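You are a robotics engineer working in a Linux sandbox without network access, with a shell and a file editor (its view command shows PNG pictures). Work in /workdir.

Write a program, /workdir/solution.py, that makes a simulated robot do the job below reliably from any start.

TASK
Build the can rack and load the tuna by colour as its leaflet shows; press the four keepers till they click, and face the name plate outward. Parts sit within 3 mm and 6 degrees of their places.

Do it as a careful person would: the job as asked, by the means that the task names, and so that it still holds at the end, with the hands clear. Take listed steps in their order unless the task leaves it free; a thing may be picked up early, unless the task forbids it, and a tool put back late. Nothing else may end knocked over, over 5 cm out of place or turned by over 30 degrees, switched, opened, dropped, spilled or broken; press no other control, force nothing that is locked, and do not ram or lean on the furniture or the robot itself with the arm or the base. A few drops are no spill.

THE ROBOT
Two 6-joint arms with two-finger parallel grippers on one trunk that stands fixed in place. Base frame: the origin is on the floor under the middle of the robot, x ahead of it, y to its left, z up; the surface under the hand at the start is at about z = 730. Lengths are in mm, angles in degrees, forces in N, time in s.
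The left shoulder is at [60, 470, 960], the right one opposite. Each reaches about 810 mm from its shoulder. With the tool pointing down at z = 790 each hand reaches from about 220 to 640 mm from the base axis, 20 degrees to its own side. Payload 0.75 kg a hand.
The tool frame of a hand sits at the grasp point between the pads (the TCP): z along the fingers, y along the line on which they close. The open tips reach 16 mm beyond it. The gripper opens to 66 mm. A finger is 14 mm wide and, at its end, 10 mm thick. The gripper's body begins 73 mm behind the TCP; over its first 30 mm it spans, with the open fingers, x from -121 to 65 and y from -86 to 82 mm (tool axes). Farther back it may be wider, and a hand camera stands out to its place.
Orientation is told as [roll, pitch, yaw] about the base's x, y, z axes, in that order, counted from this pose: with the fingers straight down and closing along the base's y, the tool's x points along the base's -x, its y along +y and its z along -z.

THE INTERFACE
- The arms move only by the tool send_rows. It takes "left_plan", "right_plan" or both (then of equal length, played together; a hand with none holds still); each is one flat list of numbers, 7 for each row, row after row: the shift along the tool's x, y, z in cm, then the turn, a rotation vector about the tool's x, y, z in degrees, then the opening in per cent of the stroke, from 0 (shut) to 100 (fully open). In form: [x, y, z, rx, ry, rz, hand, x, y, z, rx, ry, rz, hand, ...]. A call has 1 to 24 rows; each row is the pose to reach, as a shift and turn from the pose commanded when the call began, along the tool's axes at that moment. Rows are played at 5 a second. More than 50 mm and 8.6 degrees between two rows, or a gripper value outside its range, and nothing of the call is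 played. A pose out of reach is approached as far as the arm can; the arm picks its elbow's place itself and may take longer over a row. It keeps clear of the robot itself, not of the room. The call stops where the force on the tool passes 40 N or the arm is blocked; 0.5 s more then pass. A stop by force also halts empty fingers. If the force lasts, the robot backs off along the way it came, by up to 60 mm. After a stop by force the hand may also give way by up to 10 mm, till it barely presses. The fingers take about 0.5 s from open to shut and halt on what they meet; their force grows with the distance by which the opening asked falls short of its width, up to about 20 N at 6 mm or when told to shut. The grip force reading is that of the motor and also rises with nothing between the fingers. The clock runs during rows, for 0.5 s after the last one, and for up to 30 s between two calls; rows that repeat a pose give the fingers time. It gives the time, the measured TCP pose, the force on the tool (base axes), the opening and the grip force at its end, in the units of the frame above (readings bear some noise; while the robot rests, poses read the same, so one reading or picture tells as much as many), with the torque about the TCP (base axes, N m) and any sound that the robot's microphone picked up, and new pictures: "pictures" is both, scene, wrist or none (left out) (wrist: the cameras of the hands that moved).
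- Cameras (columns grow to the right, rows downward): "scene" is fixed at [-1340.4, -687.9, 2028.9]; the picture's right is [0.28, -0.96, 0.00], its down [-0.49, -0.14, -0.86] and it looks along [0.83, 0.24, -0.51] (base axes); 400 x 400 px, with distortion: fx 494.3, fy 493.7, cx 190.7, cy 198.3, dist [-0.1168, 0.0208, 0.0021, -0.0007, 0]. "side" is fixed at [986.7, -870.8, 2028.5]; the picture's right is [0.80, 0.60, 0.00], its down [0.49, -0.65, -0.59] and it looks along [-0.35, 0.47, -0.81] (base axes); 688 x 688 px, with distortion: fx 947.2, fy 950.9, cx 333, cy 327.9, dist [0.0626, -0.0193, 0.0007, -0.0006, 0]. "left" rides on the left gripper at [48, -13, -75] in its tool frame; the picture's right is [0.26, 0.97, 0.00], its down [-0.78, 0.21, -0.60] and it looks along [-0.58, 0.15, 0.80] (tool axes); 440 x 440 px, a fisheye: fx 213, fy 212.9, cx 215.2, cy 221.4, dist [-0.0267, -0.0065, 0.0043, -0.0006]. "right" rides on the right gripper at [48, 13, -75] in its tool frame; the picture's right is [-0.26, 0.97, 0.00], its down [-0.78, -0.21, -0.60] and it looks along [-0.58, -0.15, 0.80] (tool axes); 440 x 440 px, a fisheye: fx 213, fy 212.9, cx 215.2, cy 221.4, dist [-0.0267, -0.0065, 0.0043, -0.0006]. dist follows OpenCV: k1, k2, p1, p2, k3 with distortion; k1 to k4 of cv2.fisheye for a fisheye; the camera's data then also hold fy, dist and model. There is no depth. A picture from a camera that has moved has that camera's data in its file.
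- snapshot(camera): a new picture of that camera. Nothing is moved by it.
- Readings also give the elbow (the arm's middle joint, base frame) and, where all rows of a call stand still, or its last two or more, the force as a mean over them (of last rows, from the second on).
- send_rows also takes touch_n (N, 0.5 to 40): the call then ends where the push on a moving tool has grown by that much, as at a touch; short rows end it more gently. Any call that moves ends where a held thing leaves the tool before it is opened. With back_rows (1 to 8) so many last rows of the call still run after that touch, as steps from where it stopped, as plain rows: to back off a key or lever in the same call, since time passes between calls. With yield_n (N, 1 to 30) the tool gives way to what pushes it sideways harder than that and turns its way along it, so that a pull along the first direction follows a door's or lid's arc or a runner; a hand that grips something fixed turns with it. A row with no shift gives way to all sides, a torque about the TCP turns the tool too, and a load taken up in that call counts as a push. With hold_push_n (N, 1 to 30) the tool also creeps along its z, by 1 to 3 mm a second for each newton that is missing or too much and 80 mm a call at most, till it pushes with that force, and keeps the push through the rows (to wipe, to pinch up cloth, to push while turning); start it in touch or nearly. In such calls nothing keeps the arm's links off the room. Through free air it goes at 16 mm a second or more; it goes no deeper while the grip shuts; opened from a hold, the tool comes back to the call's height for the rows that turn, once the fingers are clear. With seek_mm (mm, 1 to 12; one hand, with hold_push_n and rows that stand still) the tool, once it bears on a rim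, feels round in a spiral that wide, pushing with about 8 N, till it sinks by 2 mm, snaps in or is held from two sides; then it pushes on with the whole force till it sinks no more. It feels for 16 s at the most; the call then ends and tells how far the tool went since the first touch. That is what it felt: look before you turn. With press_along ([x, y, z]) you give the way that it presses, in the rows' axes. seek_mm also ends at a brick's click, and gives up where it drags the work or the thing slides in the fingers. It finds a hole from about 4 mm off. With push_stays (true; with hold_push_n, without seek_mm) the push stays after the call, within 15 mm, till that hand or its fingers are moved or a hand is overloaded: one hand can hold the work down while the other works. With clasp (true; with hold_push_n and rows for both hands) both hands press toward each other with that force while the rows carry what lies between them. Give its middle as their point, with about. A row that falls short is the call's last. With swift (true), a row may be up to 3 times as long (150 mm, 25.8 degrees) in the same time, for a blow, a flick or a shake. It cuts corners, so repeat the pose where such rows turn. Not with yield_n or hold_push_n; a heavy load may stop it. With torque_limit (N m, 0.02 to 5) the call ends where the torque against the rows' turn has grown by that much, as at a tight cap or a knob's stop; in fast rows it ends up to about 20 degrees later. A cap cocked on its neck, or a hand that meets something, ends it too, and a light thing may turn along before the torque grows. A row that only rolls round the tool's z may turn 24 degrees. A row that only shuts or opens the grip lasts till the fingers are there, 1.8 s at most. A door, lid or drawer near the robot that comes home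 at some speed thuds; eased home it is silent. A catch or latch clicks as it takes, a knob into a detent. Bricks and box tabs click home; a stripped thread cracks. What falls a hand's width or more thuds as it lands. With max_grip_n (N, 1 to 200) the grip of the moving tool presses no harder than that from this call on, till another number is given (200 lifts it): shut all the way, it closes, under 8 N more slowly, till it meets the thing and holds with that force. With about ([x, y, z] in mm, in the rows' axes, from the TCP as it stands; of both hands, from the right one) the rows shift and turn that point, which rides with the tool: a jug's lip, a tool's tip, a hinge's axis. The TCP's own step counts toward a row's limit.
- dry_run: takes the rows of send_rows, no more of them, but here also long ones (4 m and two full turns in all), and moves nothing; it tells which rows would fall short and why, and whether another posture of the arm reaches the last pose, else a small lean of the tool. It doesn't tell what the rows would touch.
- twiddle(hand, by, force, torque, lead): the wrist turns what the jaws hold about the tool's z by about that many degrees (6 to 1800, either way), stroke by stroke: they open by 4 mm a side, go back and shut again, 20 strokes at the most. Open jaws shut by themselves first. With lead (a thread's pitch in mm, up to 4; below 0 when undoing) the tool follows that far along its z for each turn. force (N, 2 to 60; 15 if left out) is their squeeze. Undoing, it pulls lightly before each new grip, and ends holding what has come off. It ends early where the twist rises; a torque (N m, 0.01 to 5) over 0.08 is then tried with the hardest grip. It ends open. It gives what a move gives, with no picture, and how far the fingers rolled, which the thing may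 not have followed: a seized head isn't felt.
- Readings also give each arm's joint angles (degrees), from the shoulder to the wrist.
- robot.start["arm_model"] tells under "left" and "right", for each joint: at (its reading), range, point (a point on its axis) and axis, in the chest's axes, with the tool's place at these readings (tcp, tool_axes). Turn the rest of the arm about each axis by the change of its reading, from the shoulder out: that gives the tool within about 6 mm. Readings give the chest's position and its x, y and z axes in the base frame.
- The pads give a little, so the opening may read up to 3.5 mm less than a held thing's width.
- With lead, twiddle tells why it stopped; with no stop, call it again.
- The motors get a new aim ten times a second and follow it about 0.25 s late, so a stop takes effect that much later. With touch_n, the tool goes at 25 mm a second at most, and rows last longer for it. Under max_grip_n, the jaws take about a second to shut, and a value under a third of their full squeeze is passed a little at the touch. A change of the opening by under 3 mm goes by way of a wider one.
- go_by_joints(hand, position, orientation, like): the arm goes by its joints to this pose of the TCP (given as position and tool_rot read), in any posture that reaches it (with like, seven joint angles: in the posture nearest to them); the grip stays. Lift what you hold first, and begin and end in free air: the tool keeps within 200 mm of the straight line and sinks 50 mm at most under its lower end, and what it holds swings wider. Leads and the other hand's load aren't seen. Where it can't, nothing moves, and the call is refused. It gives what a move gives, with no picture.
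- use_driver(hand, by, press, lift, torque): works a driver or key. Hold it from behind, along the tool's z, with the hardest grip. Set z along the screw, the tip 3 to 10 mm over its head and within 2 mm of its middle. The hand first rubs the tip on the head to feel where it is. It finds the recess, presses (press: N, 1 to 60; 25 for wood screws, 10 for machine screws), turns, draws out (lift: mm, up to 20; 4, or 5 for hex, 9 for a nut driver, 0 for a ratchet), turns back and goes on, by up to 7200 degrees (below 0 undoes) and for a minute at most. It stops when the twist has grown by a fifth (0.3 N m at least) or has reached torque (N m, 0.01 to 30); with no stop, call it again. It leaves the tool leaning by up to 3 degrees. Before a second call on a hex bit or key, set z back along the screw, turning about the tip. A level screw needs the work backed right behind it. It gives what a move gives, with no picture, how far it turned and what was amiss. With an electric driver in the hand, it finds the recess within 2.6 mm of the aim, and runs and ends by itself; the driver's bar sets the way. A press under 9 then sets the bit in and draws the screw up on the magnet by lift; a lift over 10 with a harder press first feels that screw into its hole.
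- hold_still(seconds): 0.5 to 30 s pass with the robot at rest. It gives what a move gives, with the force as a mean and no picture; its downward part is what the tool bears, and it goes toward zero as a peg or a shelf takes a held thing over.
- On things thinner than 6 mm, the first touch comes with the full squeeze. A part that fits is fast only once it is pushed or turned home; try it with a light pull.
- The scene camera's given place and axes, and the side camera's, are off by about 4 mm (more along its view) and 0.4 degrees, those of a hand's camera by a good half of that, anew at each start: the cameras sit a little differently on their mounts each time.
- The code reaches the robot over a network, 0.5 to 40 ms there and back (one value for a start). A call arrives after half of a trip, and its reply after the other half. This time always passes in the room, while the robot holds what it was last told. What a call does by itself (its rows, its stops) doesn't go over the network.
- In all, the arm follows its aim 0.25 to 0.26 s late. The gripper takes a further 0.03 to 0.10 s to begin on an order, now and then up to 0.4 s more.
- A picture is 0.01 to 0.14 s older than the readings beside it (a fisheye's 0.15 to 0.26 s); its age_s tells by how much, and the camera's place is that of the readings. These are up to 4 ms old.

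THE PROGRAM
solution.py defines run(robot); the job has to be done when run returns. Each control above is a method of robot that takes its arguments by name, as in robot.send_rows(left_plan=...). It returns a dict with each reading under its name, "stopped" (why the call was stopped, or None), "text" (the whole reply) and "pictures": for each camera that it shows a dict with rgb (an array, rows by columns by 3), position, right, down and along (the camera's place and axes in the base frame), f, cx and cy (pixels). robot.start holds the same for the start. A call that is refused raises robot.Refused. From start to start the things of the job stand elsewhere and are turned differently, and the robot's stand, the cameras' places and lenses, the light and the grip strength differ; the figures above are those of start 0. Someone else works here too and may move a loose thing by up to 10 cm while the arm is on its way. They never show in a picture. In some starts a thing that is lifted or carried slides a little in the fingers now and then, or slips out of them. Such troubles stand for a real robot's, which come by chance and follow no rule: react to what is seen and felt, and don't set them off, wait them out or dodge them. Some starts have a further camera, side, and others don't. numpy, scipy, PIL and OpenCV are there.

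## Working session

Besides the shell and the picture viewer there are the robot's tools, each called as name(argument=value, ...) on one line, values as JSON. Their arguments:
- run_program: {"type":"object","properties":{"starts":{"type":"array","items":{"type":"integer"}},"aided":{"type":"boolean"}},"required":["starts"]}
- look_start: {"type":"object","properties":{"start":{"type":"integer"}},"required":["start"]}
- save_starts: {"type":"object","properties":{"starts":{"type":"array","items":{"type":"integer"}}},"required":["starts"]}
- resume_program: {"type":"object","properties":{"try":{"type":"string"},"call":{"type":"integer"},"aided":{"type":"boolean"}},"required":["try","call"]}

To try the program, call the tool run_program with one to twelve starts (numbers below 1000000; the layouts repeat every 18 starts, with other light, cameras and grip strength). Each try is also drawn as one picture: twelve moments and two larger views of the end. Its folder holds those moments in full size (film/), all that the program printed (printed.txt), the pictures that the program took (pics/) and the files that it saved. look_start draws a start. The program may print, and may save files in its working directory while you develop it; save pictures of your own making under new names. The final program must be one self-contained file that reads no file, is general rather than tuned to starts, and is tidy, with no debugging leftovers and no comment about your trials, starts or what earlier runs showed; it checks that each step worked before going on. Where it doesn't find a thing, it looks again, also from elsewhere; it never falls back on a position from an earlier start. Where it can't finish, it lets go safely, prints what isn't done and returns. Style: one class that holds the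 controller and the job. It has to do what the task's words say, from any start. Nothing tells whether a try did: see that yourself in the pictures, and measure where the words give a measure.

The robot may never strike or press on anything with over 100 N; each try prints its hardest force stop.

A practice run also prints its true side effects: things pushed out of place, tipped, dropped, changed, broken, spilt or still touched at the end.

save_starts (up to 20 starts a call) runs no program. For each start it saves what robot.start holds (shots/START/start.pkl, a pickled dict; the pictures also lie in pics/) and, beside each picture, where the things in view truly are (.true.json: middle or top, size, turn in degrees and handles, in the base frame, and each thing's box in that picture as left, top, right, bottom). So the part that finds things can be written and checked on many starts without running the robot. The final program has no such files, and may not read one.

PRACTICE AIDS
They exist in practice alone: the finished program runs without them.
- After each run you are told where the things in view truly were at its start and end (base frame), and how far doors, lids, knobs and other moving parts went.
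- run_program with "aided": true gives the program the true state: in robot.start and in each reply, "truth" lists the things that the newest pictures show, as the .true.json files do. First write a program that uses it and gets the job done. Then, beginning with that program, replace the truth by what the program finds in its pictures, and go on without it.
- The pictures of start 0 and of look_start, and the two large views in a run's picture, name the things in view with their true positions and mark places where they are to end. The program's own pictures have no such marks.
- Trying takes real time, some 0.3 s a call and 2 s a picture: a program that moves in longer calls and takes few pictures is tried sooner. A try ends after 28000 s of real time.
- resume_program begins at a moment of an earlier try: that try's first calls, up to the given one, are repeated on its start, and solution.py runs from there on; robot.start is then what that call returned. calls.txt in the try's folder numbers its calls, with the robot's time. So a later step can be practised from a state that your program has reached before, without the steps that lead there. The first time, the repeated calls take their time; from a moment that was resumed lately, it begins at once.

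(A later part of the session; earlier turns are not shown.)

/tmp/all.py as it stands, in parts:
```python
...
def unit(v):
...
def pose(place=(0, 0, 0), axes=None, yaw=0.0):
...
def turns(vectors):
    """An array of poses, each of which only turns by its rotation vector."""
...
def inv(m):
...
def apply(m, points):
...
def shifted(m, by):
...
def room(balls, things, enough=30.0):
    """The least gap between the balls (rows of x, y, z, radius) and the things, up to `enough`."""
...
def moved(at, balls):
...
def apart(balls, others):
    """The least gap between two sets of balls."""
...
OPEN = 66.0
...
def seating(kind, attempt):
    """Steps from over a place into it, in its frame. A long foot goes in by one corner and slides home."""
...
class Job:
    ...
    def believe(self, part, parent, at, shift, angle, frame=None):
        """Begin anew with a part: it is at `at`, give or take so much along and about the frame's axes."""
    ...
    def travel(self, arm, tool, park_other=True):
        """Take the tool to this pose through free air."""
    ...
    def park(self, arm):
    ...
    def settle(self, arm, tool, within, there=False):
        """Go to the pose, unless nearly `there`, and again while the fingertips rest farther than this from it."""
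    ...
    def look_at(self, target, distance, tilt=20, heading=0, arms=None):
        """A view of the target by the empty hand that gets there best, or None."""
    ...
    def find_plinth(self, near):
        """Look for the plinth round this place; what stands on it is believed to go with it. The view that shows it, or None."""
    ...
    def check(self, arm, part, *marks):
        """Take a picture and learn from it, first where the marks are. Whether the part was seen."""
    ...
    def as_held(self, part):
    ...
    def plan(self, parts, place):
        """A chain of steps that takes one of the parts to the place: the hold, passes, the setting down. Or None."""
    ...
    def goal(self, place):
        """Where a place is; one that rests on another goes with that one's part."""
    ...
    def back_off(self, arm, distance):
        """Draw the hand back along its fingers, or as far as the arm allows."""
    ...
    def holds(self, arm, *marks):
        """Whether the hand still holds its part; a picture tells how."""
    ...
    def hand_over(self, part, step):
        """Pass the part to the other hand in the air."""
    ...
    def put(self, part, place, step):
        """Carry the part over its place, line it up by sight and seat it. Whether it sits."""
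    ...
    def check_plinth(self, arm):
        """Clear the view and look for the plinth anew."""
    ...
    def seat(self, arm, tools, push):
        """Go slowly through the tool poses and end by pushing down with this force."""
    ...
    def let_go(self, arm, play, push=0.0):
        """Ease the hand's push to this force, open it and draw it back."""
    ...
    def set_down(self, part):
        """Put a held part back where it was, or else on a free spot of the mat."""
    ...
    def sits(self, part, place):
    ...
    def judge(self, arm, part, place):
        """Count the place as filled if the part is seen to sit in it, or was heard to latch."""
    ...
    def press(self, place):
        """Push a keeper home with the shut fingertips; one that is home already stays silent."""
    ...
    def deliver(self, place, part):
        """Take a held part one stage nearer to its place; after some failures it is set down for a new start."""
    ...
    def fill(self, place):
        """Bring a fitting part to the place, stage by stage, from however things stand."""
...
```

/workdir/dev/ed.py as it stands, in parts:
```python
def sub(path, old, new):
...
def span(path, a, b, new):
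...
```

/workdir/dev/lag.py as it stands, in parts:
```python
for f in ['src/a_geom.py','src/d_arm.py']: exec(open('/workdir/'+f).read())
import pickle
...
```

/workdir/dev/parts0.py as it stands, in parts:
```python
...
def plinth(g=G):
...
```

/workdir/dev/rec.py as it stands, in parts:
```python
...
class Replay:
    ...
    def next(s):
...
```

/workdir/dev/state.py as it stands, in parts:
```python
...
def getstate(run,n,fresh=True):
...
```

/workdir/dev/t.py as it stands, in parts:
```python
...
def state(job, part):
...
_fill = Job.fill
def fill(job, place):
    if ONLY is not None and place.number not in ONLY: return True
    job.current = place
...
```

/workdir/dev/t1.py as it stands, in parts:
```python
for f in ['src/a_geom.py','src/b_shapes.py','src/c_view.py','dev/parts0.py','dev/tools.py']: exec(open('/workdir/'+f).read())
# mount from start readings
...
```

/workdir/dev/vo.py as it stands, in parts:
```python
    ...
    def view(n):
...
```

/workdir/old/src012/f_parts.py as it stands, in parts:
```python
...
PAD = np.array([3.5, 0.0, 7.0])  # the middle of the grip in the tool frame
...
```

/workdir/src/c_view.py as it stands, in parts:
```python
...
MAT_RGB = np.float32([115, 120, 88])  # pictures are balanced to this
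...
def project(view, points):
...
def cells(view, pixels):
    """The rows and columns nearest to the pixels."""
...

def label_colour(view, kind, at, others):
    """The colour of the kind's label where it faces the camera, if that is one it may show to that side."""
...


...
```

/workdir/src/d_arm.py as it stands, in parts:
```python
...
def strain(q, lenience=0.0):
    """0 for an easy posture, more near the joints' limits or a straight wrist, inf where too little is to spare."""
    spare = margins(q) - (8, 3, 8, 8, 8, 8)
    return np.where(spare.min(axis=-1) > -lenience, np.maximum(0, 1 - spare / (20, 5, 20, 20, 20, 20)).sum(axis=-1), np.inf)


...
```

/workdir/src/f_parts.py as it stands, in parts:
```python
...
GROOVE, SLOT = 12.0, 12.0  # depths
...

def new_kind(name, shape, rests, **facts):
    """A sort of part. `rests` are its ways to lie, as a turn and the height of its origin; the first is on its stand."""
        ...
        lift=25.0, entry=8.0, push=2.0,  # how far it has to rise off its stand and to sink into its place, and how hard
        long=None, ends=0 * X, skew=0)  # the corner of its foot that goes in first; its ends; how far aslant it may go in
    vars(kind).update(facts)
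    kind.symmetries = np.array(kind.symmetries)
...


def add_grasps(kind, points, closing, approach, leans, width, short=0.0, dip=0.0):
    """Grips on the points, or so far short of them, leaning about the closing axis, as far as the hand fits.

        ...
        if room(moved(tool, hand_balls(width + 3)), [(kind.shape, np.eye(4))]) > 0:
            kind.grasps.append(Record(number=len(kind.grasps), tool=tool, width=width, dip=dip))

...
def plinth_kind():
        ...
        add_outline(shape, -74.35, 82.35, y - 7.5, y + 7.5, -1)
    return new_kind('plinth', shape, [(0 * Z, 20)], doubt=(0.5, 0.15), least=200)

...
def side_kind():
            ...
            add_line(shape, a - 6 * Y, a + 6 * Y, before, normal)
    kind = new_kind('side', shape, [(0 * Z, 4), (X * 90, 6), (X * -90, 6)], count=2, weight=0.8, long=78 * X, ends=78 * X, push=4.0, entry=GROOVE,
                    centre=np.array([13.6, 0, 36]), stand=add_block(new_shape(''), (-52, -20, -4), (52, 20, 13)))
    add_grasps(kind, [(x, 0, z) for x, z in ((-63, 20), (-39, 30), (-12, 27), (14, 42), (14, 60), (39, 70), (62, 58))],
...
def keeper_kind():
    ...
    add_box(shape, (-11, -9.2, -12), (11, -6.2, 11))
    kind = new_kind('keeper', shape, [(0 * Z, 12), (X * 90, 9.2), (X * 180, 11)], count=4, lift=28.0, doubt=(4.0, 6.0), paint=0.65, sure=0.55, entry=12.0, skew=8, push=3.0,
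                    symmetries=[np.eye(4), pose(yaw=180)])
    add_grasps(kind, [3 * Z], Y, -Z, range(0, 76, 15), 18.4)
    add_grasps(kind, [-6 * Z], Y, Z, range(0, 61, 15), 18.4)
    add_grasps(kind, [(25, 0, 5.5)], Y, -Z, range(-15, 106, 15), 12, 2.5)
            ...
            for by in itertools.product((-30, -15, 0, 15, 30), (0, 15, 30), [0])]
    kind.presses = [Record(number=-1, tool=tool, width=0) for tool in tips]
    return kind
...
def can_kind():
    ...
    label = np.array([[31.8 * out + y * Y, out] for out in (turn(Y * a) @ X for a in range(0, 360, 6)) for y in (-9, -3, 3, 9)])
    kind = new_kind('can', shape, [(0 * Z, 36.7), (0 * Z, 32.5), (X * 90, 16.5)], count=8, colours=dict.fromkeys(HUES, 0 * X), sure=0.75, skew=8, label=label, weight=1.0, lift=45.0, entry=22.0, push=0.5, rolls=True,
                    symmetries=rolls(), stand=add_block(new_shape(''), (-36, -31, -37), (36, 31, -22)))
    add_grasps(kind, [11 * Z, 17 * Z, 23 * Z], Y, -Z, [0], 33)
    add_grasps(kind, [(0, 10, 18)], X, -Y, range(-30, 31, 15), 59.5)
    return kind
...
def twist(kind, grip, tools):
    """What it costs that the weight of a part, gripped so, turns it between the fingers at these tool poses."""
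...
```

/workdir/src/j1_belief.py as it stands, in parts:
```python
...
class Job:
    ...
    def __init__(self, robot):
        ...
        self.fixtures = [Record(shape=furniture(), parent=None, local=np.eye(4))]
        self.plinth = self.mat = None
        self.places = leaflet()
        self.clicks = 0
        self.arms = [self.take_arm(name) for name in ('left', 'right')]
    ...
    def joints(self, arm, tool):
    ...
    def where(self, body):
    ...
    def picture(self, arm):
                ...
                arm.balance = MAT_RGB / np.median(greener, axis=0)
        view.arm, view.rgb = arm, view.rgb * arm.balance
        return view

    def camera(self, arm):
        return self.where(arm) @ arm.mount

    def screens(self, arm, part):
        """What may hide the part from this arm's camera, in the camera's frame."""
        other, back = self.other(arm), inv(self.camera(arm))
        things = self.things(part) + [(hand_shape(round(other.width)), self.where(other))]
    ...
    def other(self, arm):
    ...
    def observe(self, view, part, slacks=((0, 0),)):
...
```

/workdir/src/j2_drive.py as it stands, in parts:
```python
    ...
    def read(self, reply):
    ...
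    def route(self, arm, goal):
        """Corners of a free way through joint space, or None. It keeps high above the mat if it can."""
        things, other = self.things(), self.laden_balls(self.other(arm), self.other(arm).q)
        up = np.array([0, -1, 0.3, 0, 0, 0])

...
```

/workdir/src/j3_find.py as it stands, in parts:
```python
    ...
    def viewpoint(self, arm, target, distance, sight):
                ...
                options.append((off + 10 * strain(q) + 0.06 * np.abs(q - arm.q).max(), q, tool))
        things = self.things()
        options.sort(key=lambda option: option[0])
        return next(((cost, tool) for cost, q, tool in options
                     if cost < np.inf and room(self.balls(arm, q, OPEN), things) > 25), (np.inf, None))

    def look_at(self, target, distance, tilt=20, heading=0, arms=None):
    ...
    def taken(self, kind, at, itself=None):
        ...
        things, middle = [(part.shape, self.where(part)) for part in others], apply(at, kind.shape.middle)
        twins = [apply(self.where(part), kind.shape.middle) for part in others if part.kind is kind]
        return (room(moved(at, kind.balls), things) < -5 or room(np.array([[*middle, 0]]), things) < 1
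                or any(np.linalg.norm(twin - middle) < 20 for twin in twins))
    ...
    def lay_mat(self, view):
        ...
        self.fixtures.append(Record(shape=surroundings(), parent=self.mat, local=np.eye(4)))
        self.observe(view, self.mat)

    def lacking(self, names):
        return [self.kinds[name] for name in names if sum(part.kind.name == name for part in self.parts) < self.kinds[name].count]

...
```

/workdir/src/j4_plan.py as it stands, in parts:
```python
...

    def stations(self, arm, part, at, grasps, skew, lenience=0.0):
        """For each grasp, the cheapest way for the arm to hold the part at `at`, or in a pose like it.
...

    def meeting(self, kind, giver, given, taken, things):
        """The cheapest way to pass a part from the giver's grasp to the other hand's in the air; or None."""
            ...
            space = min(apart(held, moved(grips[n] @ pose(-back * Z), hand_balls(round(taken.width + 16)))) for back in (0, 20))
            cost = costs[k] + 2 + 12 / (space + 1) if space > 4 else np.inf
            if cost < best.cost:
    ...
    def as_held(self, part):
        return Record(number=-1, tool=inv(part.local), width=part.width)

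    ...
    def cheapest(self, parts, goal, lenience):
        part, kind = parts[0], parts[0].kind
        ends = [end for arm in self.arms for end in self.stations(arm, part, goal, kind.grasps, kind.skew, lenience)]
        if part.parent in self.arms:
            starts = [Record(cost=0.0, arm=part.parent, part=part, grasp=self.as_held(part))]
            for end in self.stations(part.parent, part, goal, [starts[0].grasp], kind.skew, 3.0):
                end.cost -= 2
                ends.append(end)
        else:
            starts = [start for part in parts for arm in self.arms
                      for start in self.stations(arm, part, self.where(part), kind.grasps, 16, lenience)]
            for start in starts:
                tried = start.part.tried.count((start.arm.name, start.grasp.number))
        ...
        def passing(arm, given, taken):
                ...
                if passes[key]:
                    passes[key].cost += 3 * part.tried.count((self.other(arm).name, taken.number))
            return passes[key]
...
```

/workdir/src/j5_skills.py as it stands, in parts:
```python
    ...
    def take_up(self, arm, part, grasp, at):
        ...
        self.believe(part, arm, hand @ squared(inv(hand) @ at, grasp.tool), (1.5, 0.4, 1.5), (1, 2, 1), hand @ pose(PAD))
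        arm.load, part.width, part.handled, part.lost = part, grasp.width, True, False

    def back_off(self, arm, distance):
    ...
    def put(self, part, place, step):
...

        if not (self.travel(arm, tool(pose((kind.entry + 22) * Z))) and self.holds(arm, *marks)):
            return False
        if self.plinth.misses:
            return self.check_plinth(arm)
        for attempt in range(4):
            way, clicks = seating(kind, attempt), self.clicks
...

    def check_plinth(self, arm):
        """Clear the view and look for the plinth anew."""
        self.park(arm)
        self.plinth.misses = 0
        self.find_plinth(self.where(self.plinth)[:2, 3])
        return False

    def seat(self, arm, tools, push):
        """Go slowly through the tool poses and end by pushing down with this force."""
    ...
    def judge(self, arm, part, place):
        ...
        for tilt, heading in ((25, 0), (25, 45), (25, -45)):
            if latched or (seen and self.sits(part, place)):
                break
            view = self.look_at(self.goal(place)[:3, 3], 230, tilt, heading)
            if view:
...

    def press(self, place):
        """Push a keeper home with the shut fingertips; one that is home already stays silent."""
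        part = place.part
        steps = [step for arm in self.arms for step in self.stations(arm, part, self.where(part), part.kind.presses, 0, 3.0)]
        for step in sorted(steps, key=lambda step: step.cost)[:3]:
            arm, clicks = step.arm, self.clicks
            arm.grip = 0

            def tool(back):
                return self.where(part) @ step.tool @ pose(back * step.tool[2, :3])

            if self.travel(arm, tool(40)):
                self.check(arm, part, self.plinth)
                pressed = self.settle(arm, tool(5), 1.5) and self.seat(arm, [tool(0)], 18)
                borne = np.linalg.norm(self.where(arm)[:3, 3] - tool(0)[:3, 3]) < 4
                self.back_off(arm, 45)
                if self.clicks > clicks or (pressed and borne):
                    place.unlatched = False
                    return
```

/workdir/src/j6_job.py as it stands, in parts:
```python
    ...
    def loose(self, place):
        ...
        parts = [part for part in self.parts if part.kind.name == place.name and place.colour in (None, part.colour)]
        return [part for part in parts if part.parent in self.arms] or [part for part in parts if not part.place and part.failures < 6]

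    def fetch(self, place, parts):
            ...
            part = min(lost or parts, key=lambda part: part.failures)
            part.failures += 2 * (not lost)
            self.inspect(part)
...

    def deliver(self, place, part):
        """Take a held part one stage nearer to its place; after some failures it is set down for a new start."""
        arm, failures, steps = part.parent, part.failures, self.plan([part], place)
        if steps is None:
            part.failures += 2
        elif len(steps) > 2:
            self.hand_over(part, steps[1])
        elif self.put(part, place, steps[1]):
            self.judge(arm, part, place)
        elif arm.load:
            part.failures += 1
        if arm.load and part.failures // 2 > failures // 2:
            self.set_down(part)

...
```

View /workdir/v/a.png

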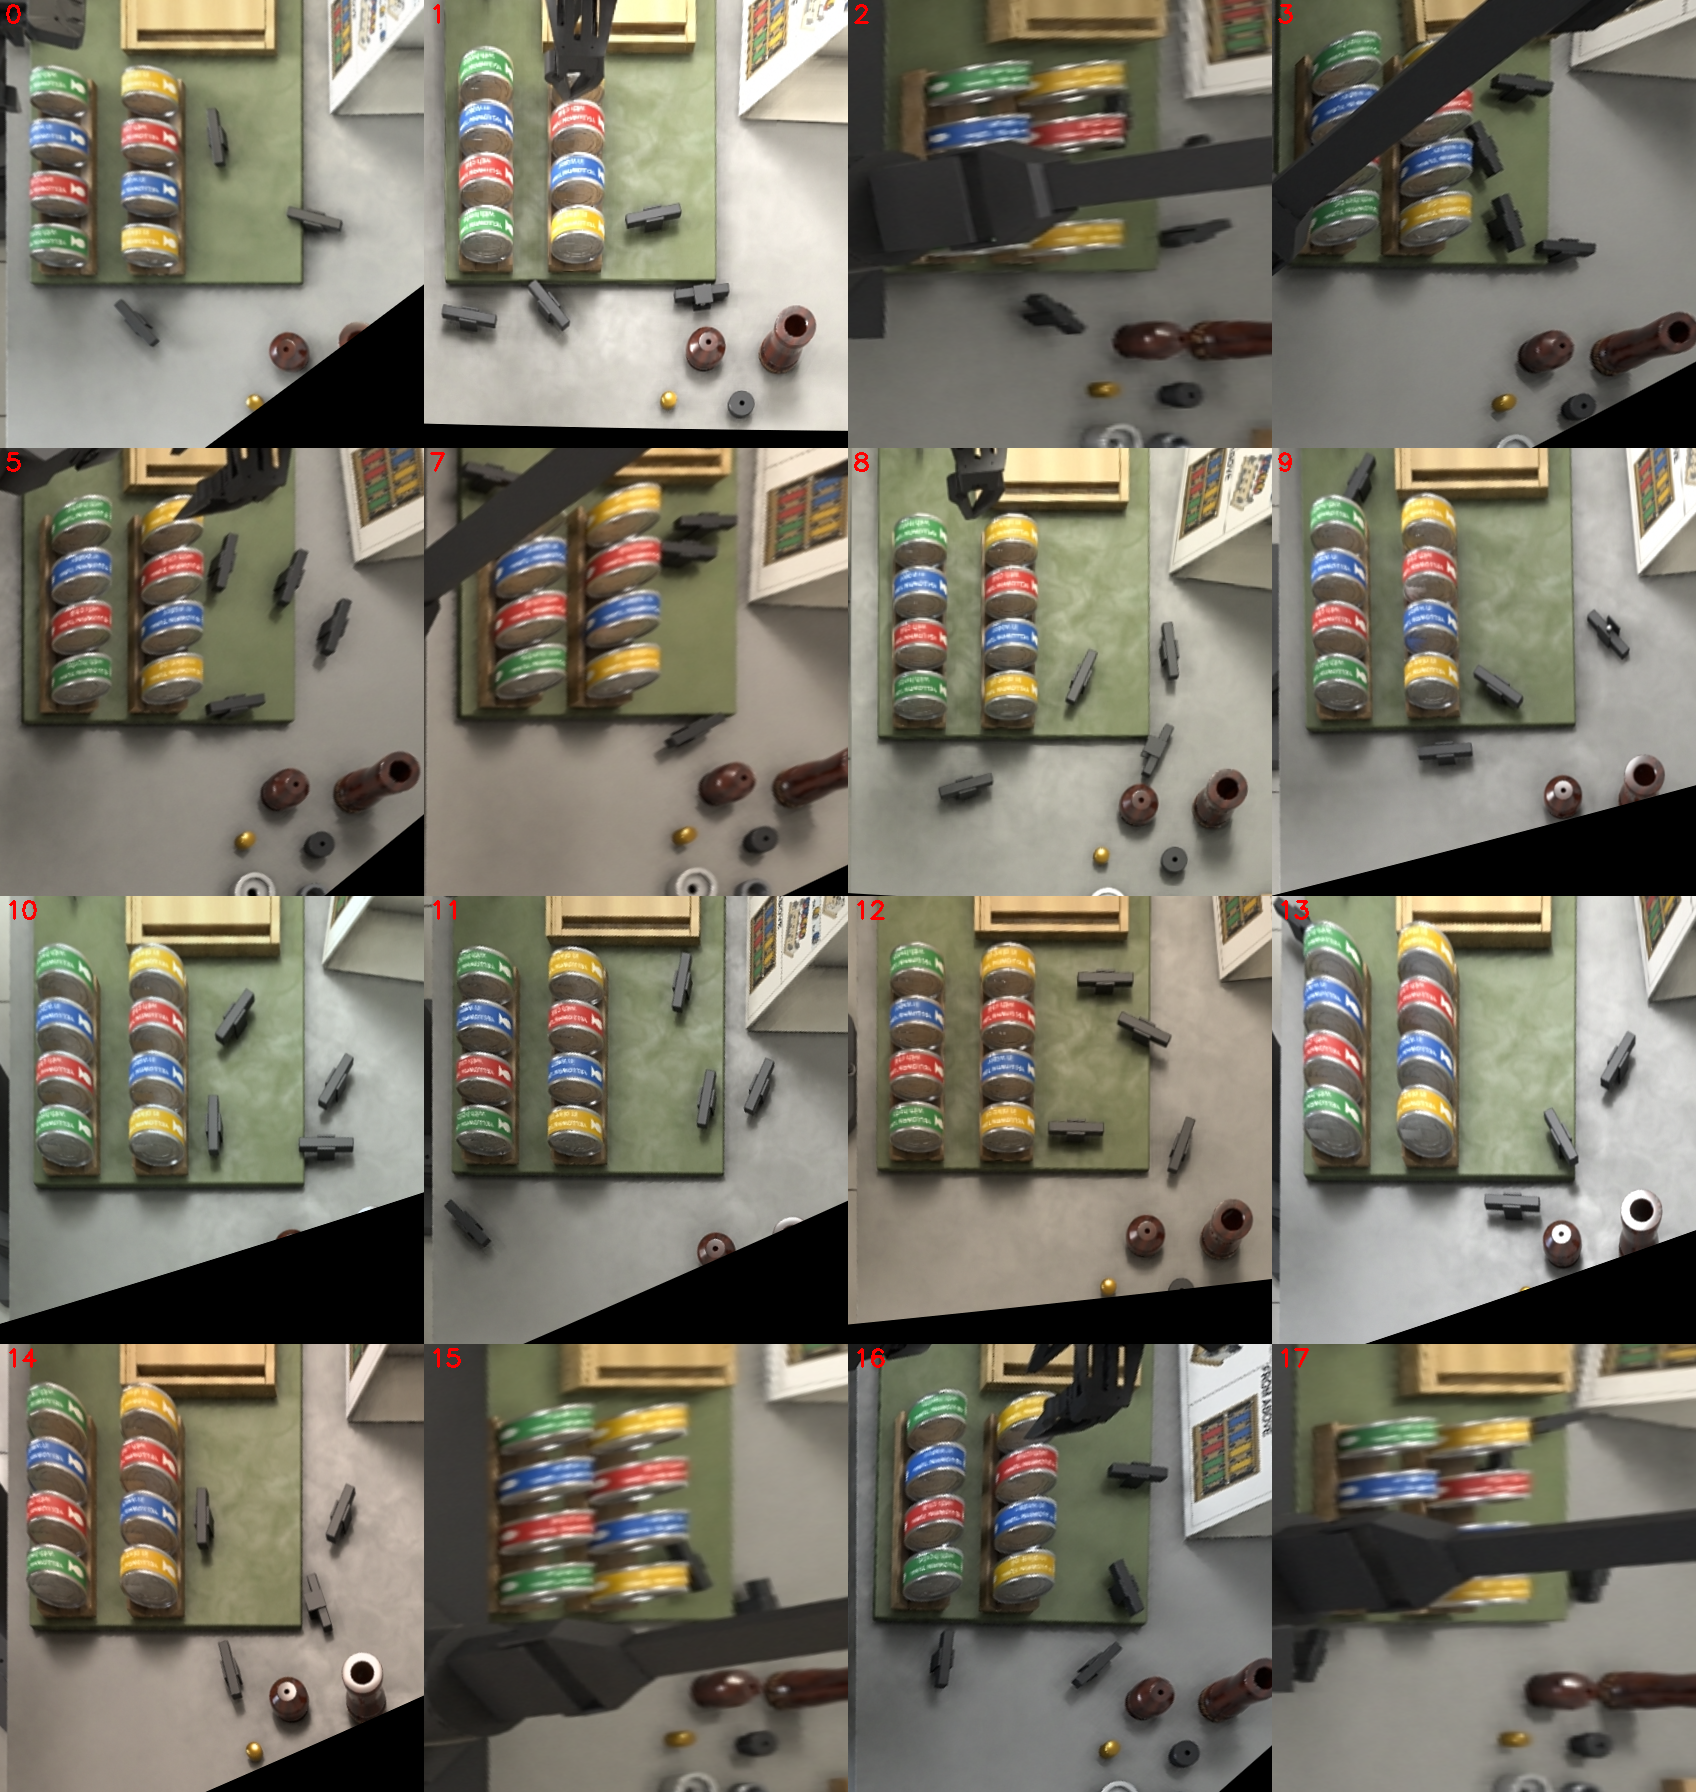

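```bash
cd /workdir; S=1.2 W=4 K=0 python dev/vo.py 014_start114 124 133 137 186 >/dev/null; cp v/a.png v/b.png;  S=1.2 W=4 K=1 python dev/vo.py 014_start120 132:keeper25 133:keeper25 134:keeper25 136:keeper31 | grep keeper; python -c "
import cv2,numpy as np
cv2.imwrite('/workdir/v/a.png',np.vstack([cv2.imread('/workdir/v/b.png'),cv2.imread('/workdir/v/a.png')]))"
```

```text
132 keeper25 share 0.59 seen 142 merit 0.59 [ 0.   0.4  0.2 -0.2 -0.2  0.4] sig [1.4 1.  1.2 1.2 0.8 0.8]
132 keeper25 share 0.76 seen 110 merit 0.75 [ 0.1  0.4  0.1 -0.3 -0.3  0.7] sig [3.1 3.1 2.2 2.2 2.  2.4]
133 keeper25 share 0.34 seen 156 merit 0.24 [-5.1 -1.9  2.3 -0.5 -0.3 -1.1] sig [0.9 1.5 1.4 1.6 1.7 1.1]
133 keeper25 share 0.74 seen 140 merit 0.73 [-5.5 -0.5 -0.4 -0.3  2.7 -0.8] sig [3.  3.3 2.3 2.5 2.5 2.6]
134 keeper25 share 0.86 seen 94 merit 0.85 [-1.5  0.5 -0.4  1.2  0.   0.9] sig [0.9 0.9 2.  1.5 2.2 1.1]
136 keeper31 share 0.90 seen 163 merit 0.90 [ 0.7  0.2 -0.2 -0.6 -0.  -0.1] sig [1.1 0.8 1.1 1.1 1.  0.6]
```

View /workdir/v/a.png

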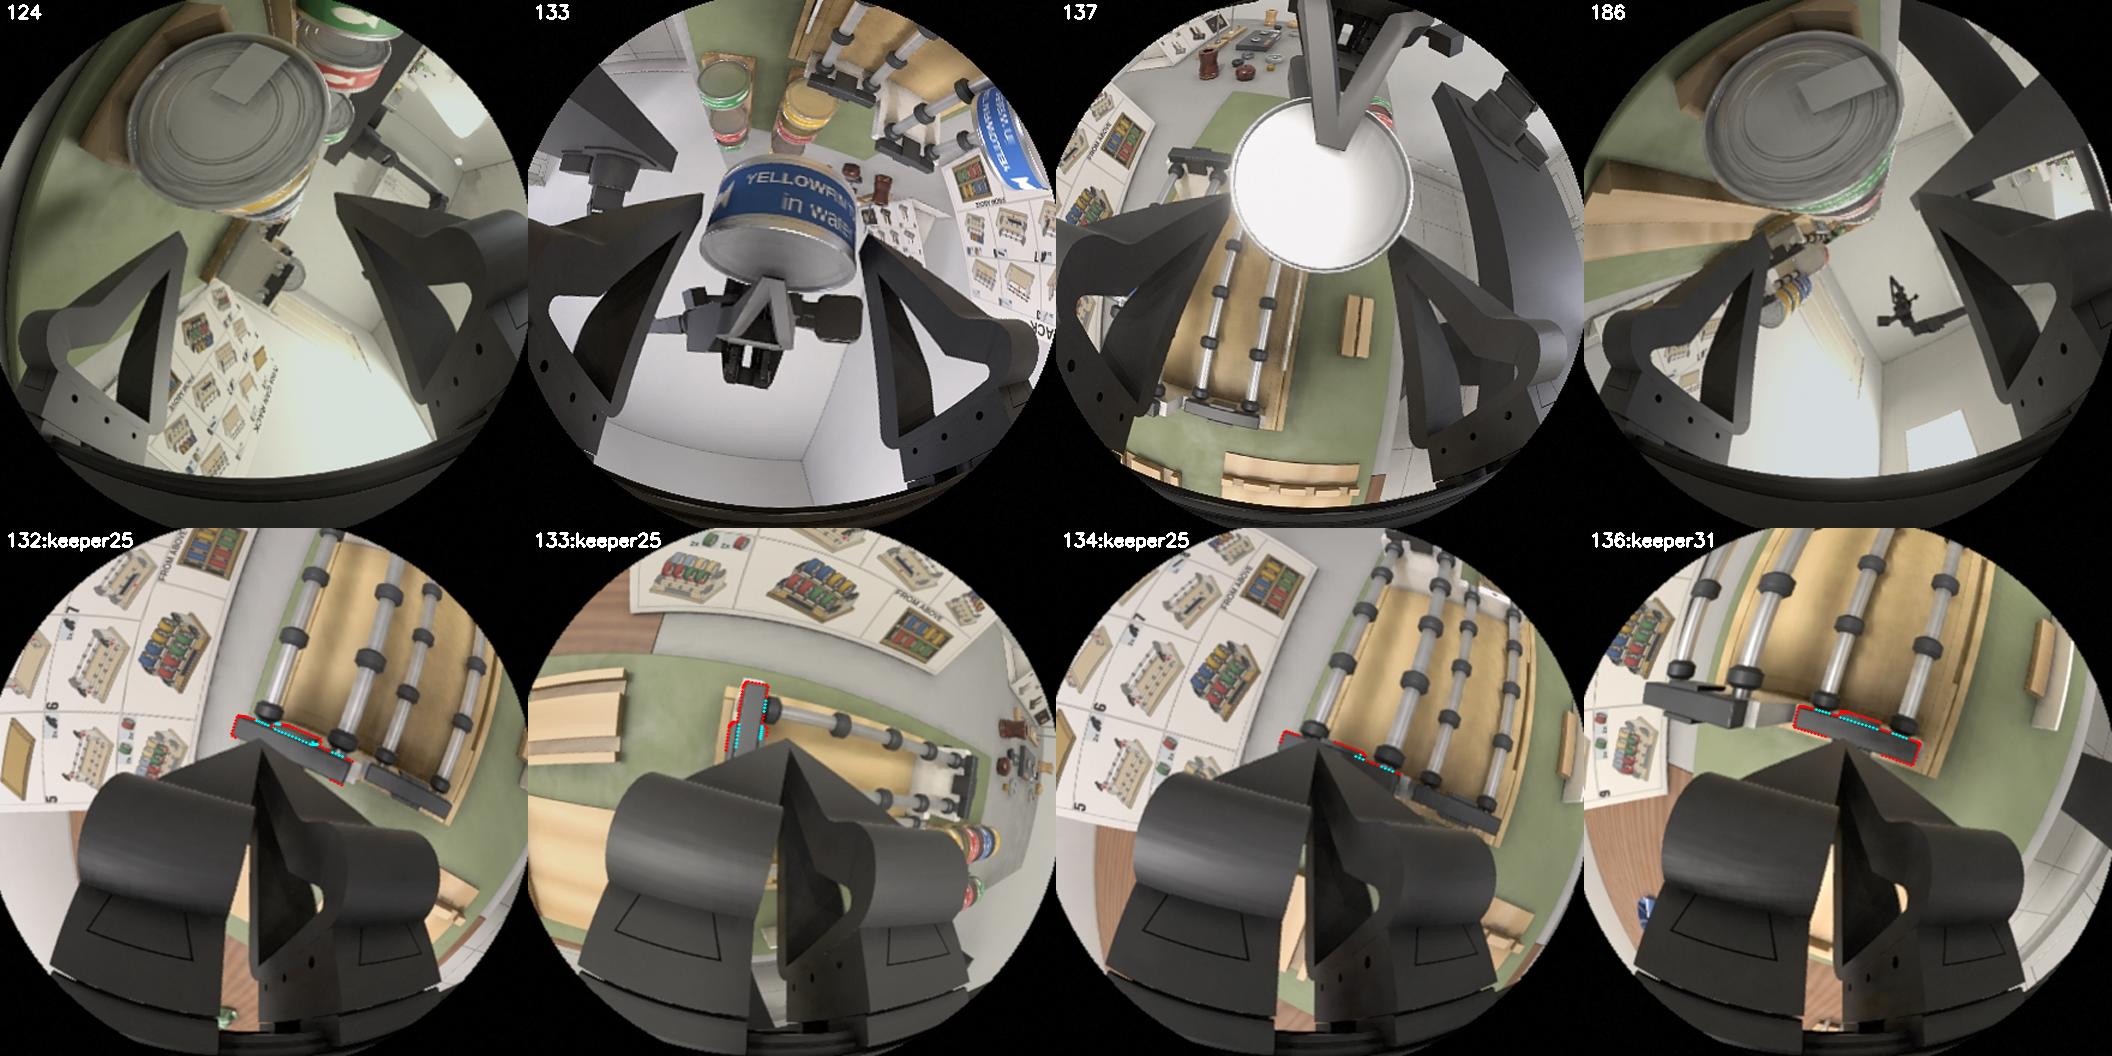

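```bash
cd /workdir; cat dev/ed.py; cat > /tmp/e.py <<'E'
exec(open('/workdir/dev/ed.py').read())
sub('src/d_arm.py','''    return np.where(spare.min(axis=-1) > -lenience, np.maximum(0, 1 - spare / (20, 5, 20, 20, 20, 20)).sum(axis=-1), np.inf)
''','''    near = np.maximum(0, 1 - spare / (20, 5, 20, 20, 20, 20))
    return np.where(spare.min(axis=-1) > -lenience, near.sum(axis=-1) + 3 * near[..., 2] ** 4, np.inf)
''')
sub('src/f_parts.py','''        long=None, ends=0 * X, skew=0)  # the corner of its foot that goes in first; its ends; how far aslant it may go in
''','''        long=None, ends=0 * X,  # the corner of its foot that goes in first; its ends
        taking=skews(16, 0.6), setting=skews(0, 0))  # how far aslant it may be taken off its stand and set into its place
''')
sub('src/f_parts.py','''def new_kind(name, shape, rests, **facts):''','''def skews(outward, rate, others=(0,)):
    """Ways to turn the tool off a grasp: degrees away from the shoulder, about its x and about its z; and the cost."""
    signed = sorted({*others, *np.negative(others)})
    rows = np.array([(a, 0, 0) for a in range(2, outward + 1, 2)] + [(0, b, c) for b in signed for c in signed], float)
    return np.column_stack([rows, rate * np.linalg.norm(rows, axis=1)])


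LOOSE = skews(16, 0.3, (0, 6, 12, 20, 28))  # a part that lies free turns to fit the fingers


def new_kind(name, shape, rests, **facts):''')
sub('src/f_parts.py','width, short=0.0, dip=0.0):','width, short=0.0, dip=0.0, cost=0.0):')
sub('src/f_parts.py','tool=tool, width=width, dip=dip))','tool=tool, width=width, dip=dip, cost=cost))')
sub('src/f_parts.py','''push=4.0, entry=GROOVE,
''','''push=4.0, entry=GROOVE, taking=skews(16, 2.5),
''')
sub('src/f_parts.py','paint=0.65, sure=0.55, entry=12.0, skew=8, push=3.0,','paint=0.65, match=0.36, entry=12.0, setting=skews(2, 3.0), push=3.0,')
sub('src/f_parts.py','''    add_grasps(kind, [-6 * Z], Y, Z,''','''    add_grasps(kind, [(4, 0, 4)], Y, -Z, (45, 53, 61, 69), 18.4, 4.0, cost=2.0)
    add_grasps(kind, [-6 * Z], Y, Z,''')
sub('src/f_parts.py','Record(number=-1, tool=tool, width=0) for','Record(number=-1, tool=tool, width=0, cost=0.0) for')
sub('src/f_parts.py','sure=0.75, skew=8,','sure=0.75, setting=skews(8, 0.6),')
sub('src/f_parts.py','range(-30, 31, 15), 59.5)','range(-30, 31, 15), 59.5, cost=15.0)')
span('src/j4_plan.py','    def stations(','    def meeting(','''    def stations(self, arm, part, at, grasps, skews, lenience=0.0):
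        """For each grasp, the cheapest way for the arm to hold the part at `at`, or in a pose like it."""
        kind, things = part.kind, self.things(part)
        exact = at @ kind.symmetries @ np.array([grasp.tool for grasp in grasps])[:, None]
        outward = unit(np.cross(Z, np.einsum('...ji,...j', exact[..., :3, :3], exact[..., :3, 3] - arm.shoulder)))
        slants = turns(outward[:, :, None] * skews[:, :1] + skews[:, 1:3] @ (X, Z))
        slants[..., :3, 3] = -0.12 * np.abs(skews[:, 1:2]) * Z
        tools = exact[:, :, None] @ pose(PAD) @ slants @ pose(-PAD)
        qs = self.joints(arm, np.stack([tools, tools @ pose(-45 * Z), pose(kind.lift * Z) @ tools], axis=-3))
        costs = strain(qs[..., 0, :], lenience) + skews[:, 3] + 1 + tools[..., 2, 2] + 0.002 * np.abs(qs[..., 0, :] - arm.q).max(axis=-1)
        costs[(tools[..., 2, 2] > -0.15) | np.isinf(strain(qs, lenience + 2).sum(axis=-1)) | (np.ptp(qs, axis=-2).max(axis=-1) > 40)] = np.inf
        found = []
        for grasp, tool, q, cost in zip(grasps, tools, qs, costs):
            cost, best = cost + grasp.cost + twist(kind, grasp.tool, tool), Record(cost=np.inf)
            for k in zip(*np.unravel_index(np.argsort(cost, axis=None)[:60], cost.shape)):
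                if cost[k] + 1.2 >= best.cost:
                    break
                for play in np.minimum((22, 15, 10, 6), OPEN - grasp.width):
                    balls = np.vstack([self.balls(arm, stop, grasp.width + play) for stop in (*q[k], q[k][:2].mean(axis=0))])
                    space = room(balls, things, 12)
                    if space > 3 or space < play / -2:
                        break
                if space > 0.5 - lenience / 2:
                    total = cost[k] + 4 / (max(space, 0) + 1) + 6 / play + max(0, 8 - apart(balls, self.clutter())) / 2
                    if total < best.cost:
                        best = Record(cost=total, arm=arm, part=part, grasp=grasp, symmetry=kind.symmetries[k[0]], play=play, tool=inv(at) @ tool[k])
            found += [best] * bool(best.cost < np.inf)
        return found

''')
sub('src/j4_plan.py','width=part.width)','width=part.width, cost=0.0)')
sub('src/j4_plan.py','kind.grasps, kind.skew, lenience)','kind.grasps, kind.setting, lenience)')
sub('src/j4_plan.py','[starts[0].grasp], kind.skew, 3.0)','[starts[0].grasp], kind.setting, 3.0)')
sub('src/j4_plan.py','''            starts = [start for part in parts for arm in self.arms
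                      for start in self.stations(arm, part, self.where(part), kind.grasps, 16, lenience)]
''','''            stood = [fixture.parent for fixture in self.fixtures]
            starts = [start for part in parts for arm in self.arms for start in
                      self.stations(arm, part, self.where(part), kind.grasps, kind.taking if part in stood else LOOSE, lenience)]
''')
sub('src/j4_plan.py','cost = costs[k] + 2 + 12 / (space + 1)','cost = costs[k] + 2 + 12 / (space + 1)')
sub('src/j4_plan.py','''                    passes[key].cost += 3 *''','''                    passes[key].cost += taken.cost + 3 *''')
sub('src/j1_belief.py','''        self.plinth = self.mat = None
''','''        self.plinth = self.mat = None
        self.unexplored = np.zeros((0, 4))  # balls beside the mat, in its frame, where no picture has shown free space
''')
sub('src/j1_belief.py','''        view.arm, view.rgb = arm, view.rgb * arm.balance
        return view
''','''        view.arm, view.rgb = arm, view.rgb * arm.balance
        if self.mat:
            self.unexplored = self.unexplored[~bare(view, apply(inv(self.camera(arm)), self.clutter()[:-1, :3]))]
        return view

    def clutter(self):
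        """Balls where other people's things may stand."""
        return np.vstack([moved(self.where(self.mat), self.unexplored), np.zeros(4)])
''')
sub('src/c_view.py','''def label_colour(''','''def bare(view, points):
    """Which of the points show against the mat or the pale table, so that nothing stands there."""
    red, green, _ = cv2.split(cv2.GaussianBlur(view.rgb, (0, 0), 1.0))
    ground = view.free & (green > 0.85 * red) & (green > 0.45 * MAT_RGB[1])
    return cv2.erode(ground.astype(np.uint8), np.ones((5, 5)))[cells(view, project(view, points))] > 0


def label_colour(''')
sub('src/j3_find.py','''        self.observe(view, self.mat)
''','''        self.observe(view, self.mat)
        spots = np.mgrid[-200:300:20, -600:-200:20, 23:124:20, 14:15].reshape(4, -1).T
        self.unexplored = spots[(spots[:, 0] > 190) | (spots[:, 1] < -430)]
''')
sub('src/j3_find.py','''        things = self.things()
        options.sort(key=lambda option: option[0])
        return next(((cost, tool) for cost, q, tool in options
                     if cost < np.inf and room(self.balls(arm, q, OPEN), things) > 25), (np.inf, None))
''','''        things, clutter = self.things(), self.clutter()
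        for cost, q, tool in sorted(options, key=lambda option: option[0]):
            if cost < np.inf and room(balls := self.balls(arm, q, OPEN), things) > 25 and apart(balls, clutter) > 15:
                return cost, tool
        return np.inf, None
''')
sub('src/j2_drive.py','''        things, other = self.things(), self.laden_balls(self.other(arm), self.other(arm).q)
''','''        things, other = self.things(), np.vstack([self.laden_balls(self.other(arm), self.other(arm).q), self.clutter()])
''')
sub('src/j3_find.py','''        twins = [apply(self.where(part), kind.shape.middle) for part in others if part.kind is kind]
''','''        things += [(stand.shape, self.where(stand)) for stand in self.fixtures if stand.parent in others and stand.parent is not self.mat and stand.parent.kind is not kind]
        twins = [apply(self.where(part), kind.shape.middle) for part in others if part.kind is kind]
''')
sub('src/j3_find.py',' and stand.parent is not self.mat and',' and')
E
python /tmp/e.py; grep -n "stations(" src/*.py dev/p2.py
```

```text
def sub(path, old, new):
    path='/workdir/src/'+path+'.py' if '/' not in path else path
    s=open(path).read(); assert s.count(old)==1,(path,old[:50],s.count(old)); open(path,'w').write(s.replace(old,new))
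def span(path, a, b, new):
    path='/workdir/src/'+path+'.py' if '/' not in path else path
    s=open(path).read(); i=s.index(a); j=s.index(b,i) if b else len(s); open(path,'w').write(s[:i]+new+s[j:])
src/j4_plan.py:4:    def stations(self, arm, part, at, grasps, skews, lenience=0.0):
src/j4_plan.py:72:        ends = [end for arm in self.arms for end in self.stations(arm, part, goal, kind.grasps, kind.setting, lenience)]
src/j4_plan.py:75:            for end in self.stations(part.parent, part, goal, [starts[0].grasp], kind.setting, 3.0):
src/j4_plan.py:81:                      self.stations(arm, part, self.where(part), kind.grasps, kind.taking if part in stood else LOOSE, lenience)]
src/j5_skills.py:166:            for step in self.stations(arm, part, at, [self.as_held(part)], 16, 3.0):
src/j5_skills.py:197:        steps = [step for arm in self.arms for step in self.stations(arm, part, self.where(part), part.kind.presses, 0, 3.0)]
dev/p2.py:8:        else: p=c[0]; out.append('%s:NONE(%d,%d)'%(place.name[:2],sum(len(job.stations(a,p,job.where(p),p.kind.grasps,16)) for a in job.arms),sum(len(job.stations(a,p,job.where(job.plinth)@place.local,p.kind.grasps,p.kind.skew)) for a in job.arms)))
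```

```bash
cd /workdir; cat > /tmp/e.py <<'E'
exec(open('/workdir/dev/ed.py').read())
sub('j5_skills','''        if not (self.travel(arm, tool(pose((kind.entry + 22) * Z))) and self.holds(arm, *marks)):
            return False
        if self.plinth.misses:
            return self.check_plinth(arm)
''','''        def hovering():
            return self.travel(arm, tool(pose((kind.entry + 22) * Z))) and self.holds(arm, *marks)

        if not hovering() or (self.plinth.misses and not (self.check_plinth(arm) and hovering())):
            return False
''')
span('j5_skills','    def check_plinth(','    def seat(','''    def check_plinth(self, arm):
        """Clear the view and see whether the plinth is where it was; if not, look for it."""
        self.park(arm)
        middle = self.where(self.plinth)[:3, 3]
        view = self.look_at(middle, 280, 10)
        return (view and self.observe(view, self.plinth) and self.plinth.share > 0.55) or self.find_plinth(middle) is not None

''')
sub('j5_skills','''            for step in self.stations(arm, part, at, [self.as_held(part)], 16, 3.0):
                if self.travel(arm, shifted(at, (kind.lift + 5) * Z) @ step.tool) and self.seat(arm, [at @ step.tool], 1.0):
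                    self.let_go(arm, step.play)
                    self.believe(part, None, self.where(part), 4, 4)
                    part.lost = True
''','''            for step in self.stations(arm, part, at, [self.as_held(part)], kind.taking, 3.0):
                way = [at @ by for by in seating(kind, 0)] if at[2, 2] > 0.99 else [at]
                if self.travel(arm, shifted(at, (kind.lift + 5) * Z) @ step.tool) and self.seat(arm, [stop @ step.tool for stop in way], 1.0):
                    self.let_go(arm, step.play)
                    self.believe(part, None, self.where(part), 3, 3)
''')
span('j5_skills','    def press(',None,'''    def press(self, place):
        """Push a keeper home with the shut fingertips; one that is home already stays silent."""
        part = place.part
        steps = [step for arm in self.arms for step in self.stations(arm, part, self.goal(place), part.kind.presses, skews(0, 0), 3.0)]
        for step in sorted(steps, key=lambda step: step.cost)[:3]:
            arm, clicks = step.arm, self.clicks
            arm.grip = 0

            def tool(height):
                return self.goal(place) @ pose(height * Z) @ step.tool

            if self.travel(arm, tool(40)):
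                self.check(arm, place.base.part, self.plinth, part)
                pressed = self.settle(arm, tool(7), 1.5) and self.seat(arm, [tool(0)], 18)
                borne = np.linalg.norm(self.where(arm)[:3, 3] - tool(0)[:3, 3]) < 9
                self.back_off(arm, 45)
                if self.clicks > clicks or (pressed and borne):
                    place.unlatched = False
                    return
''')
sub('j5_skills','''        if latched or (seen and self.sits(part, place)):
            part.place, place.part = place, part
''','''        if latched:
            self.believe(part, self.plinth, self.goal(place), 0.7, 1.0)
        if latched or (seen and self.sits(part, place)):
            part.place, place.part = place, part
''')
sub('j5_skills','''        arm.load, part.width, part.handled, part.lost = part, grasp.width, True, False
''','''        arm.load, part.width, part.handled, part.lost, part.refused = part, grasp.width, True, False, 0
''')
sub('j4_plan','end.cost -= 2','end.cost += 4 * part.refused - 2')
span('j6_job','    def deliver(','    def fill(','''    def deliver(self, place, part):
        """Take a held part one stage nearer to its place; where that keeps failing, it is set down for a new start."""
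        arm, failures, steps = part.parent, part.failures, self.plan([part], place)
        if steps and len(steps) > 2:
            self.hand_over(part, steps[1])
        elif steps and self.put(part, place, steps[1]):
            self.judge(arm, part, place)
        else:
            part.failures, part.refused = part.failures + 1, part.refused + 1
        if arm.load and (steps is None or part.failures // 4 > failures // 4):
            self.set_down(part)

''')
sub('j6_job','part.failures < 6]','part.failures < 9]')
sub('j6_job','part.failures += 2 * (not lost)','part.failures += 3 * (not lost)')
sub('f_parts',"doubt=(0.5, 0.15), least=200)","doubt=(0.5, 0.15), least=200, match=0.28)")
sub('/workdir/dev/p2.py','p.kind.grasps,16)','p.kind.grasps,LOOSE)')
sub('/workdir/dev/p2.py','p.kind.skew)','p.kind.setting)')
E
python /tmp/e.py; export OMP_NUM_THREADS=1; (python dev/p2.py 0 4 1 > /tmp/o1 2>&1 &) ; python dev/p2.py 12 16 3; sleep 20; cat /tmp/o1
```

```text
12 119s si:LR16 si:L21/6 ro:LR10[9s] ro:L9[9s] ro:L10[7s] ro:L9[4s] ke:RL11[22s] ke:R5[18s] ke:RL11[9s] ke:R8/6[3s] pl:R7 ca:R6 ca:RL11[3s] ca:R7[5s] ca:R7[4s] ca:R5[4s] ca:R8[6s] ca:R6[4s] ca:R6
16 85s si:LR16 si:L21/6 ro:LR11[7s] ro:L9[6s] ro:L9[4s] ro:L9 ke:RL11[16s] ke:R6/2[13s] ke:RL13/6[8s] ke:RLR23/28[4s] pl:R7 ca:R6 ca:RL11 ca:R7 ca:R7 ca:R5 ca:R9 ca:R7[3s] ca:R6
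3 127s si:L4 si:LR11 ro:L7[7s] ro:L8[6s] ro:NONE(20,0)[12s] ro:L13 ke:R5[22s] ke:L8/8[22s] ke:R5[10s] ke:RL12[5s] pl:RL25/10[4s] ca:R5[4s] ca:R7[4s] ca:R7[5s] ca:R9[4s] ca:RL48/4[7s] ca:R7 ca:RL15/4[5s] ca:RL11
0 142s si:LR16 si:L38/10 ro:LR10[12s] ro:LR10[9s] ro:LR10[8s] ro:L10[5s] ke:RL23/2[49s] ke:R5[19s] ke:RL11[11s] ke:R5[5s] pl:R7 ca:R6 ca:R8 ca:R7[3s] ca:R7 ca:R5 ca:R7 ca:R6[3s] ca:R6
4 79s si:LR16 si:L26/8 ro:LR10[7s] ro:L9[6s] ro:L10[5s] ro:L9 ke:RL11[16s] ke:R7/6[10s] ke:RL11[6s] ke:R5[5s] pl:R7 ca:R6 ca:RL11 ca:R7 ca:R7 ca:R5 ca:R8 ca:R6[3s] ca:R6
1 113s si:LR12 si:L5 ro:L7[7s] ro:L7[6s] ro:L8[5s] ro:L7[4s] ke:L5[28s] ke:R5[16s] ke:RL10[11s] ke:RLR13[3s] pl:R7 ca:R6 ca:RL10[3s] ca:R7[4s] ca:R7 ca:R5 ca:R8[4s] ca:R6[5s] ca:R6[4s]
```

```bash
cd /workdir; cat > /tmp/e.py <<'E'
exec(open('/workdir/dev/ed.py').read())
sub('j4_plan','''        found = []
        for grasp, tool, q, cost in zip(grasps, tools, qs, costs):
            cost, best = cost + grasp.cost + twist(kind, grasp.tool, tool), Record(cost=np.inf)
''','''        costs += [grasp.cost + twist(kind, grasp.tool, tool) for grasp, tool in zip(grasps, tools)]
        found = []
        for grasp, tool, q, cost in sorted(zip(grasps, tools, qs, costs), key=lambda entry: entry[3].min()):
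            best = Record(cost=min([option.cost for option in found], default=np.inf) + 9, grasp=None)
''')
sub('j4_plan','found += [best] * bool(best.cost < np.inf)','found += [best] if best.grasp else []')
E
python /tmp/e.py; cat > /tmp/a.py <<'E'
exec(open('/workdir/dev/state.py').read())
job=getstate('014_start108',6); job.unexplored=np.zeros((0,4))
K=job.kinds['keeper']; p=[p for p in job.parts if p.kind is K][0]; at=job.goal(job.places[6]); print(at[:3,3])
for pt,short,leans in (((4,0,4),4,(45,53,61,69)),((5,0,5),5,(53,61,69,75)),((8,0,5),3,(53,61,69,75)),((8,0,7),4,(53,61,69,75)),((22,0,7),3,(30,45,53,61,69,75)),((25,0,9),3,(30,45,53,61,69,75))):
    K.grasps=[]; add_grasps(K,[pt],Y,-Z,leans,18.4 if pt[0]<12 else 12,short)
    for a in job.arms:
        print(pt,short,a.name,len(K.grasps),[step(s)+' b%.0f'%job.joints(a,at@s.tool)[2] for s in job.stations(a,p,at,K.grasps,skews(0,0),3)])
E
python /tmp/a.py
```

```text
[622.72   8.69 836.74]
(4, 0, 4) 4 left 8 ['L[7 0 6][-0.9  0.  -0.5] c4.3 p22.0 sk0 b21']
(4, 0, 4) 4 right 8 []
(5, 0, 5) 5 left 8 ['L[10  0  7][-0.9  0.  -0.4] c3.8 p22.0 sk0 b28', 'L[9 0 7][-0.9  0.  -0.5] c4.0 p22.0 sk0 b23', 'L[9 0 7][-0.9  0.  -0.5] c4.2 p22.0 sk0 b24']
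(5, 0, 5) 5 right 8 []
(8, 0, 5) 3 left 8 ['L[11  0  6][-0.9  0.  -0.4] c3.8 p22.0 sk0 b29', 'L[11  0  6][-0.9  0.  -0.5] c3.9 p22.0 sk0 b23', 'L[11  0  6][-0.9  0.  -0.5] c8.0 p6.0 sk0 b25']
(8, 0, 5) 3 right 8 []
(8, 0, 7) 4 left 8 ['L[12  0  8][-0.9  0.  -0.4] c3.5 p22.0 sk0 b30', 'L[12  0  8][-0.9  0.  -0.4] c4.0 p22.0 sk0 b30', 'L[12  0  8][-1.   0.  -0.3] c3.8 p22.0 sk0 b31', 'L[11  0  9][-0.9  0.  -0.5] c3.8 p22.0 sk0 b24', 'L[11  0  9][-0.9  0.  -0.5] c3.9 p22.0 sk0 b25']
(8, 0, 7) 4 right 8 []
(22, 0, 7) 3 left 12 ['L[25  0  8][-0.9  0.  -0.5] c7.1 p6.0 sk0 b31', 'L[25  0  8][-0.9  0.  -0.4] c7.2 p6.0 sk0 b35', 'L[25  0  8][-0.9  0.  -0.4] c7.4 p6.0 sk0 b35', 'L[25  0  8][-1.   0.  -0.3] c7.5 p6.0 sk0 b36', 'L[25  0  8][-1.   0.  -0.3] c7.8 p6.0 sk0 b36']
(22, 0, 7) 3 right 12 []
(25, 0, 9) 3 left 12 ['L[28  0 10][-0.9  0.  -0.5] c4.6 p6.0 sk0 b32', 'L[28  0 10][-0.9  0.  -0.5] c4.9 p6.0 sk0 b33', 'L[28  0 10][-0.9  0.  -0.4] c4.6 p6.0 sk0 b36', 'L[28  0 10][-0.9  0.  -0.4] c5.0 p6.0 sk0 b36', 'L[28  0 10][-1.   0.  -0.3] c4.9 p6.0 sk0 b38', 'L[27  0 11][-0.8  0.  -0.6] c5.6 p6.0 sk0 b26', 'L[27  0 11][-0.8  0.  -0.6] c5.4 p6.0 sk0 b24', 'L[28  0 10][-1.   0.  -0.3] c5.3 p6.0 sk0 b37']
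(25, 0, 9) 3 right 12 ['R[28  0 10][-0.9  0.  -0.4] c5.9 p6.0 sk0 b26', 'R[28  0 10][-0.9  0.  -0.4] c6.1 p6.0 sk0 b27', 'R[28  0 10][-0.9  0.  -0.5] c6.7 p6.0 sk0 b22', 'R[28  0 10][-0.9  0.  -0.5] c6.8 p6.0 sk0 b20']
```

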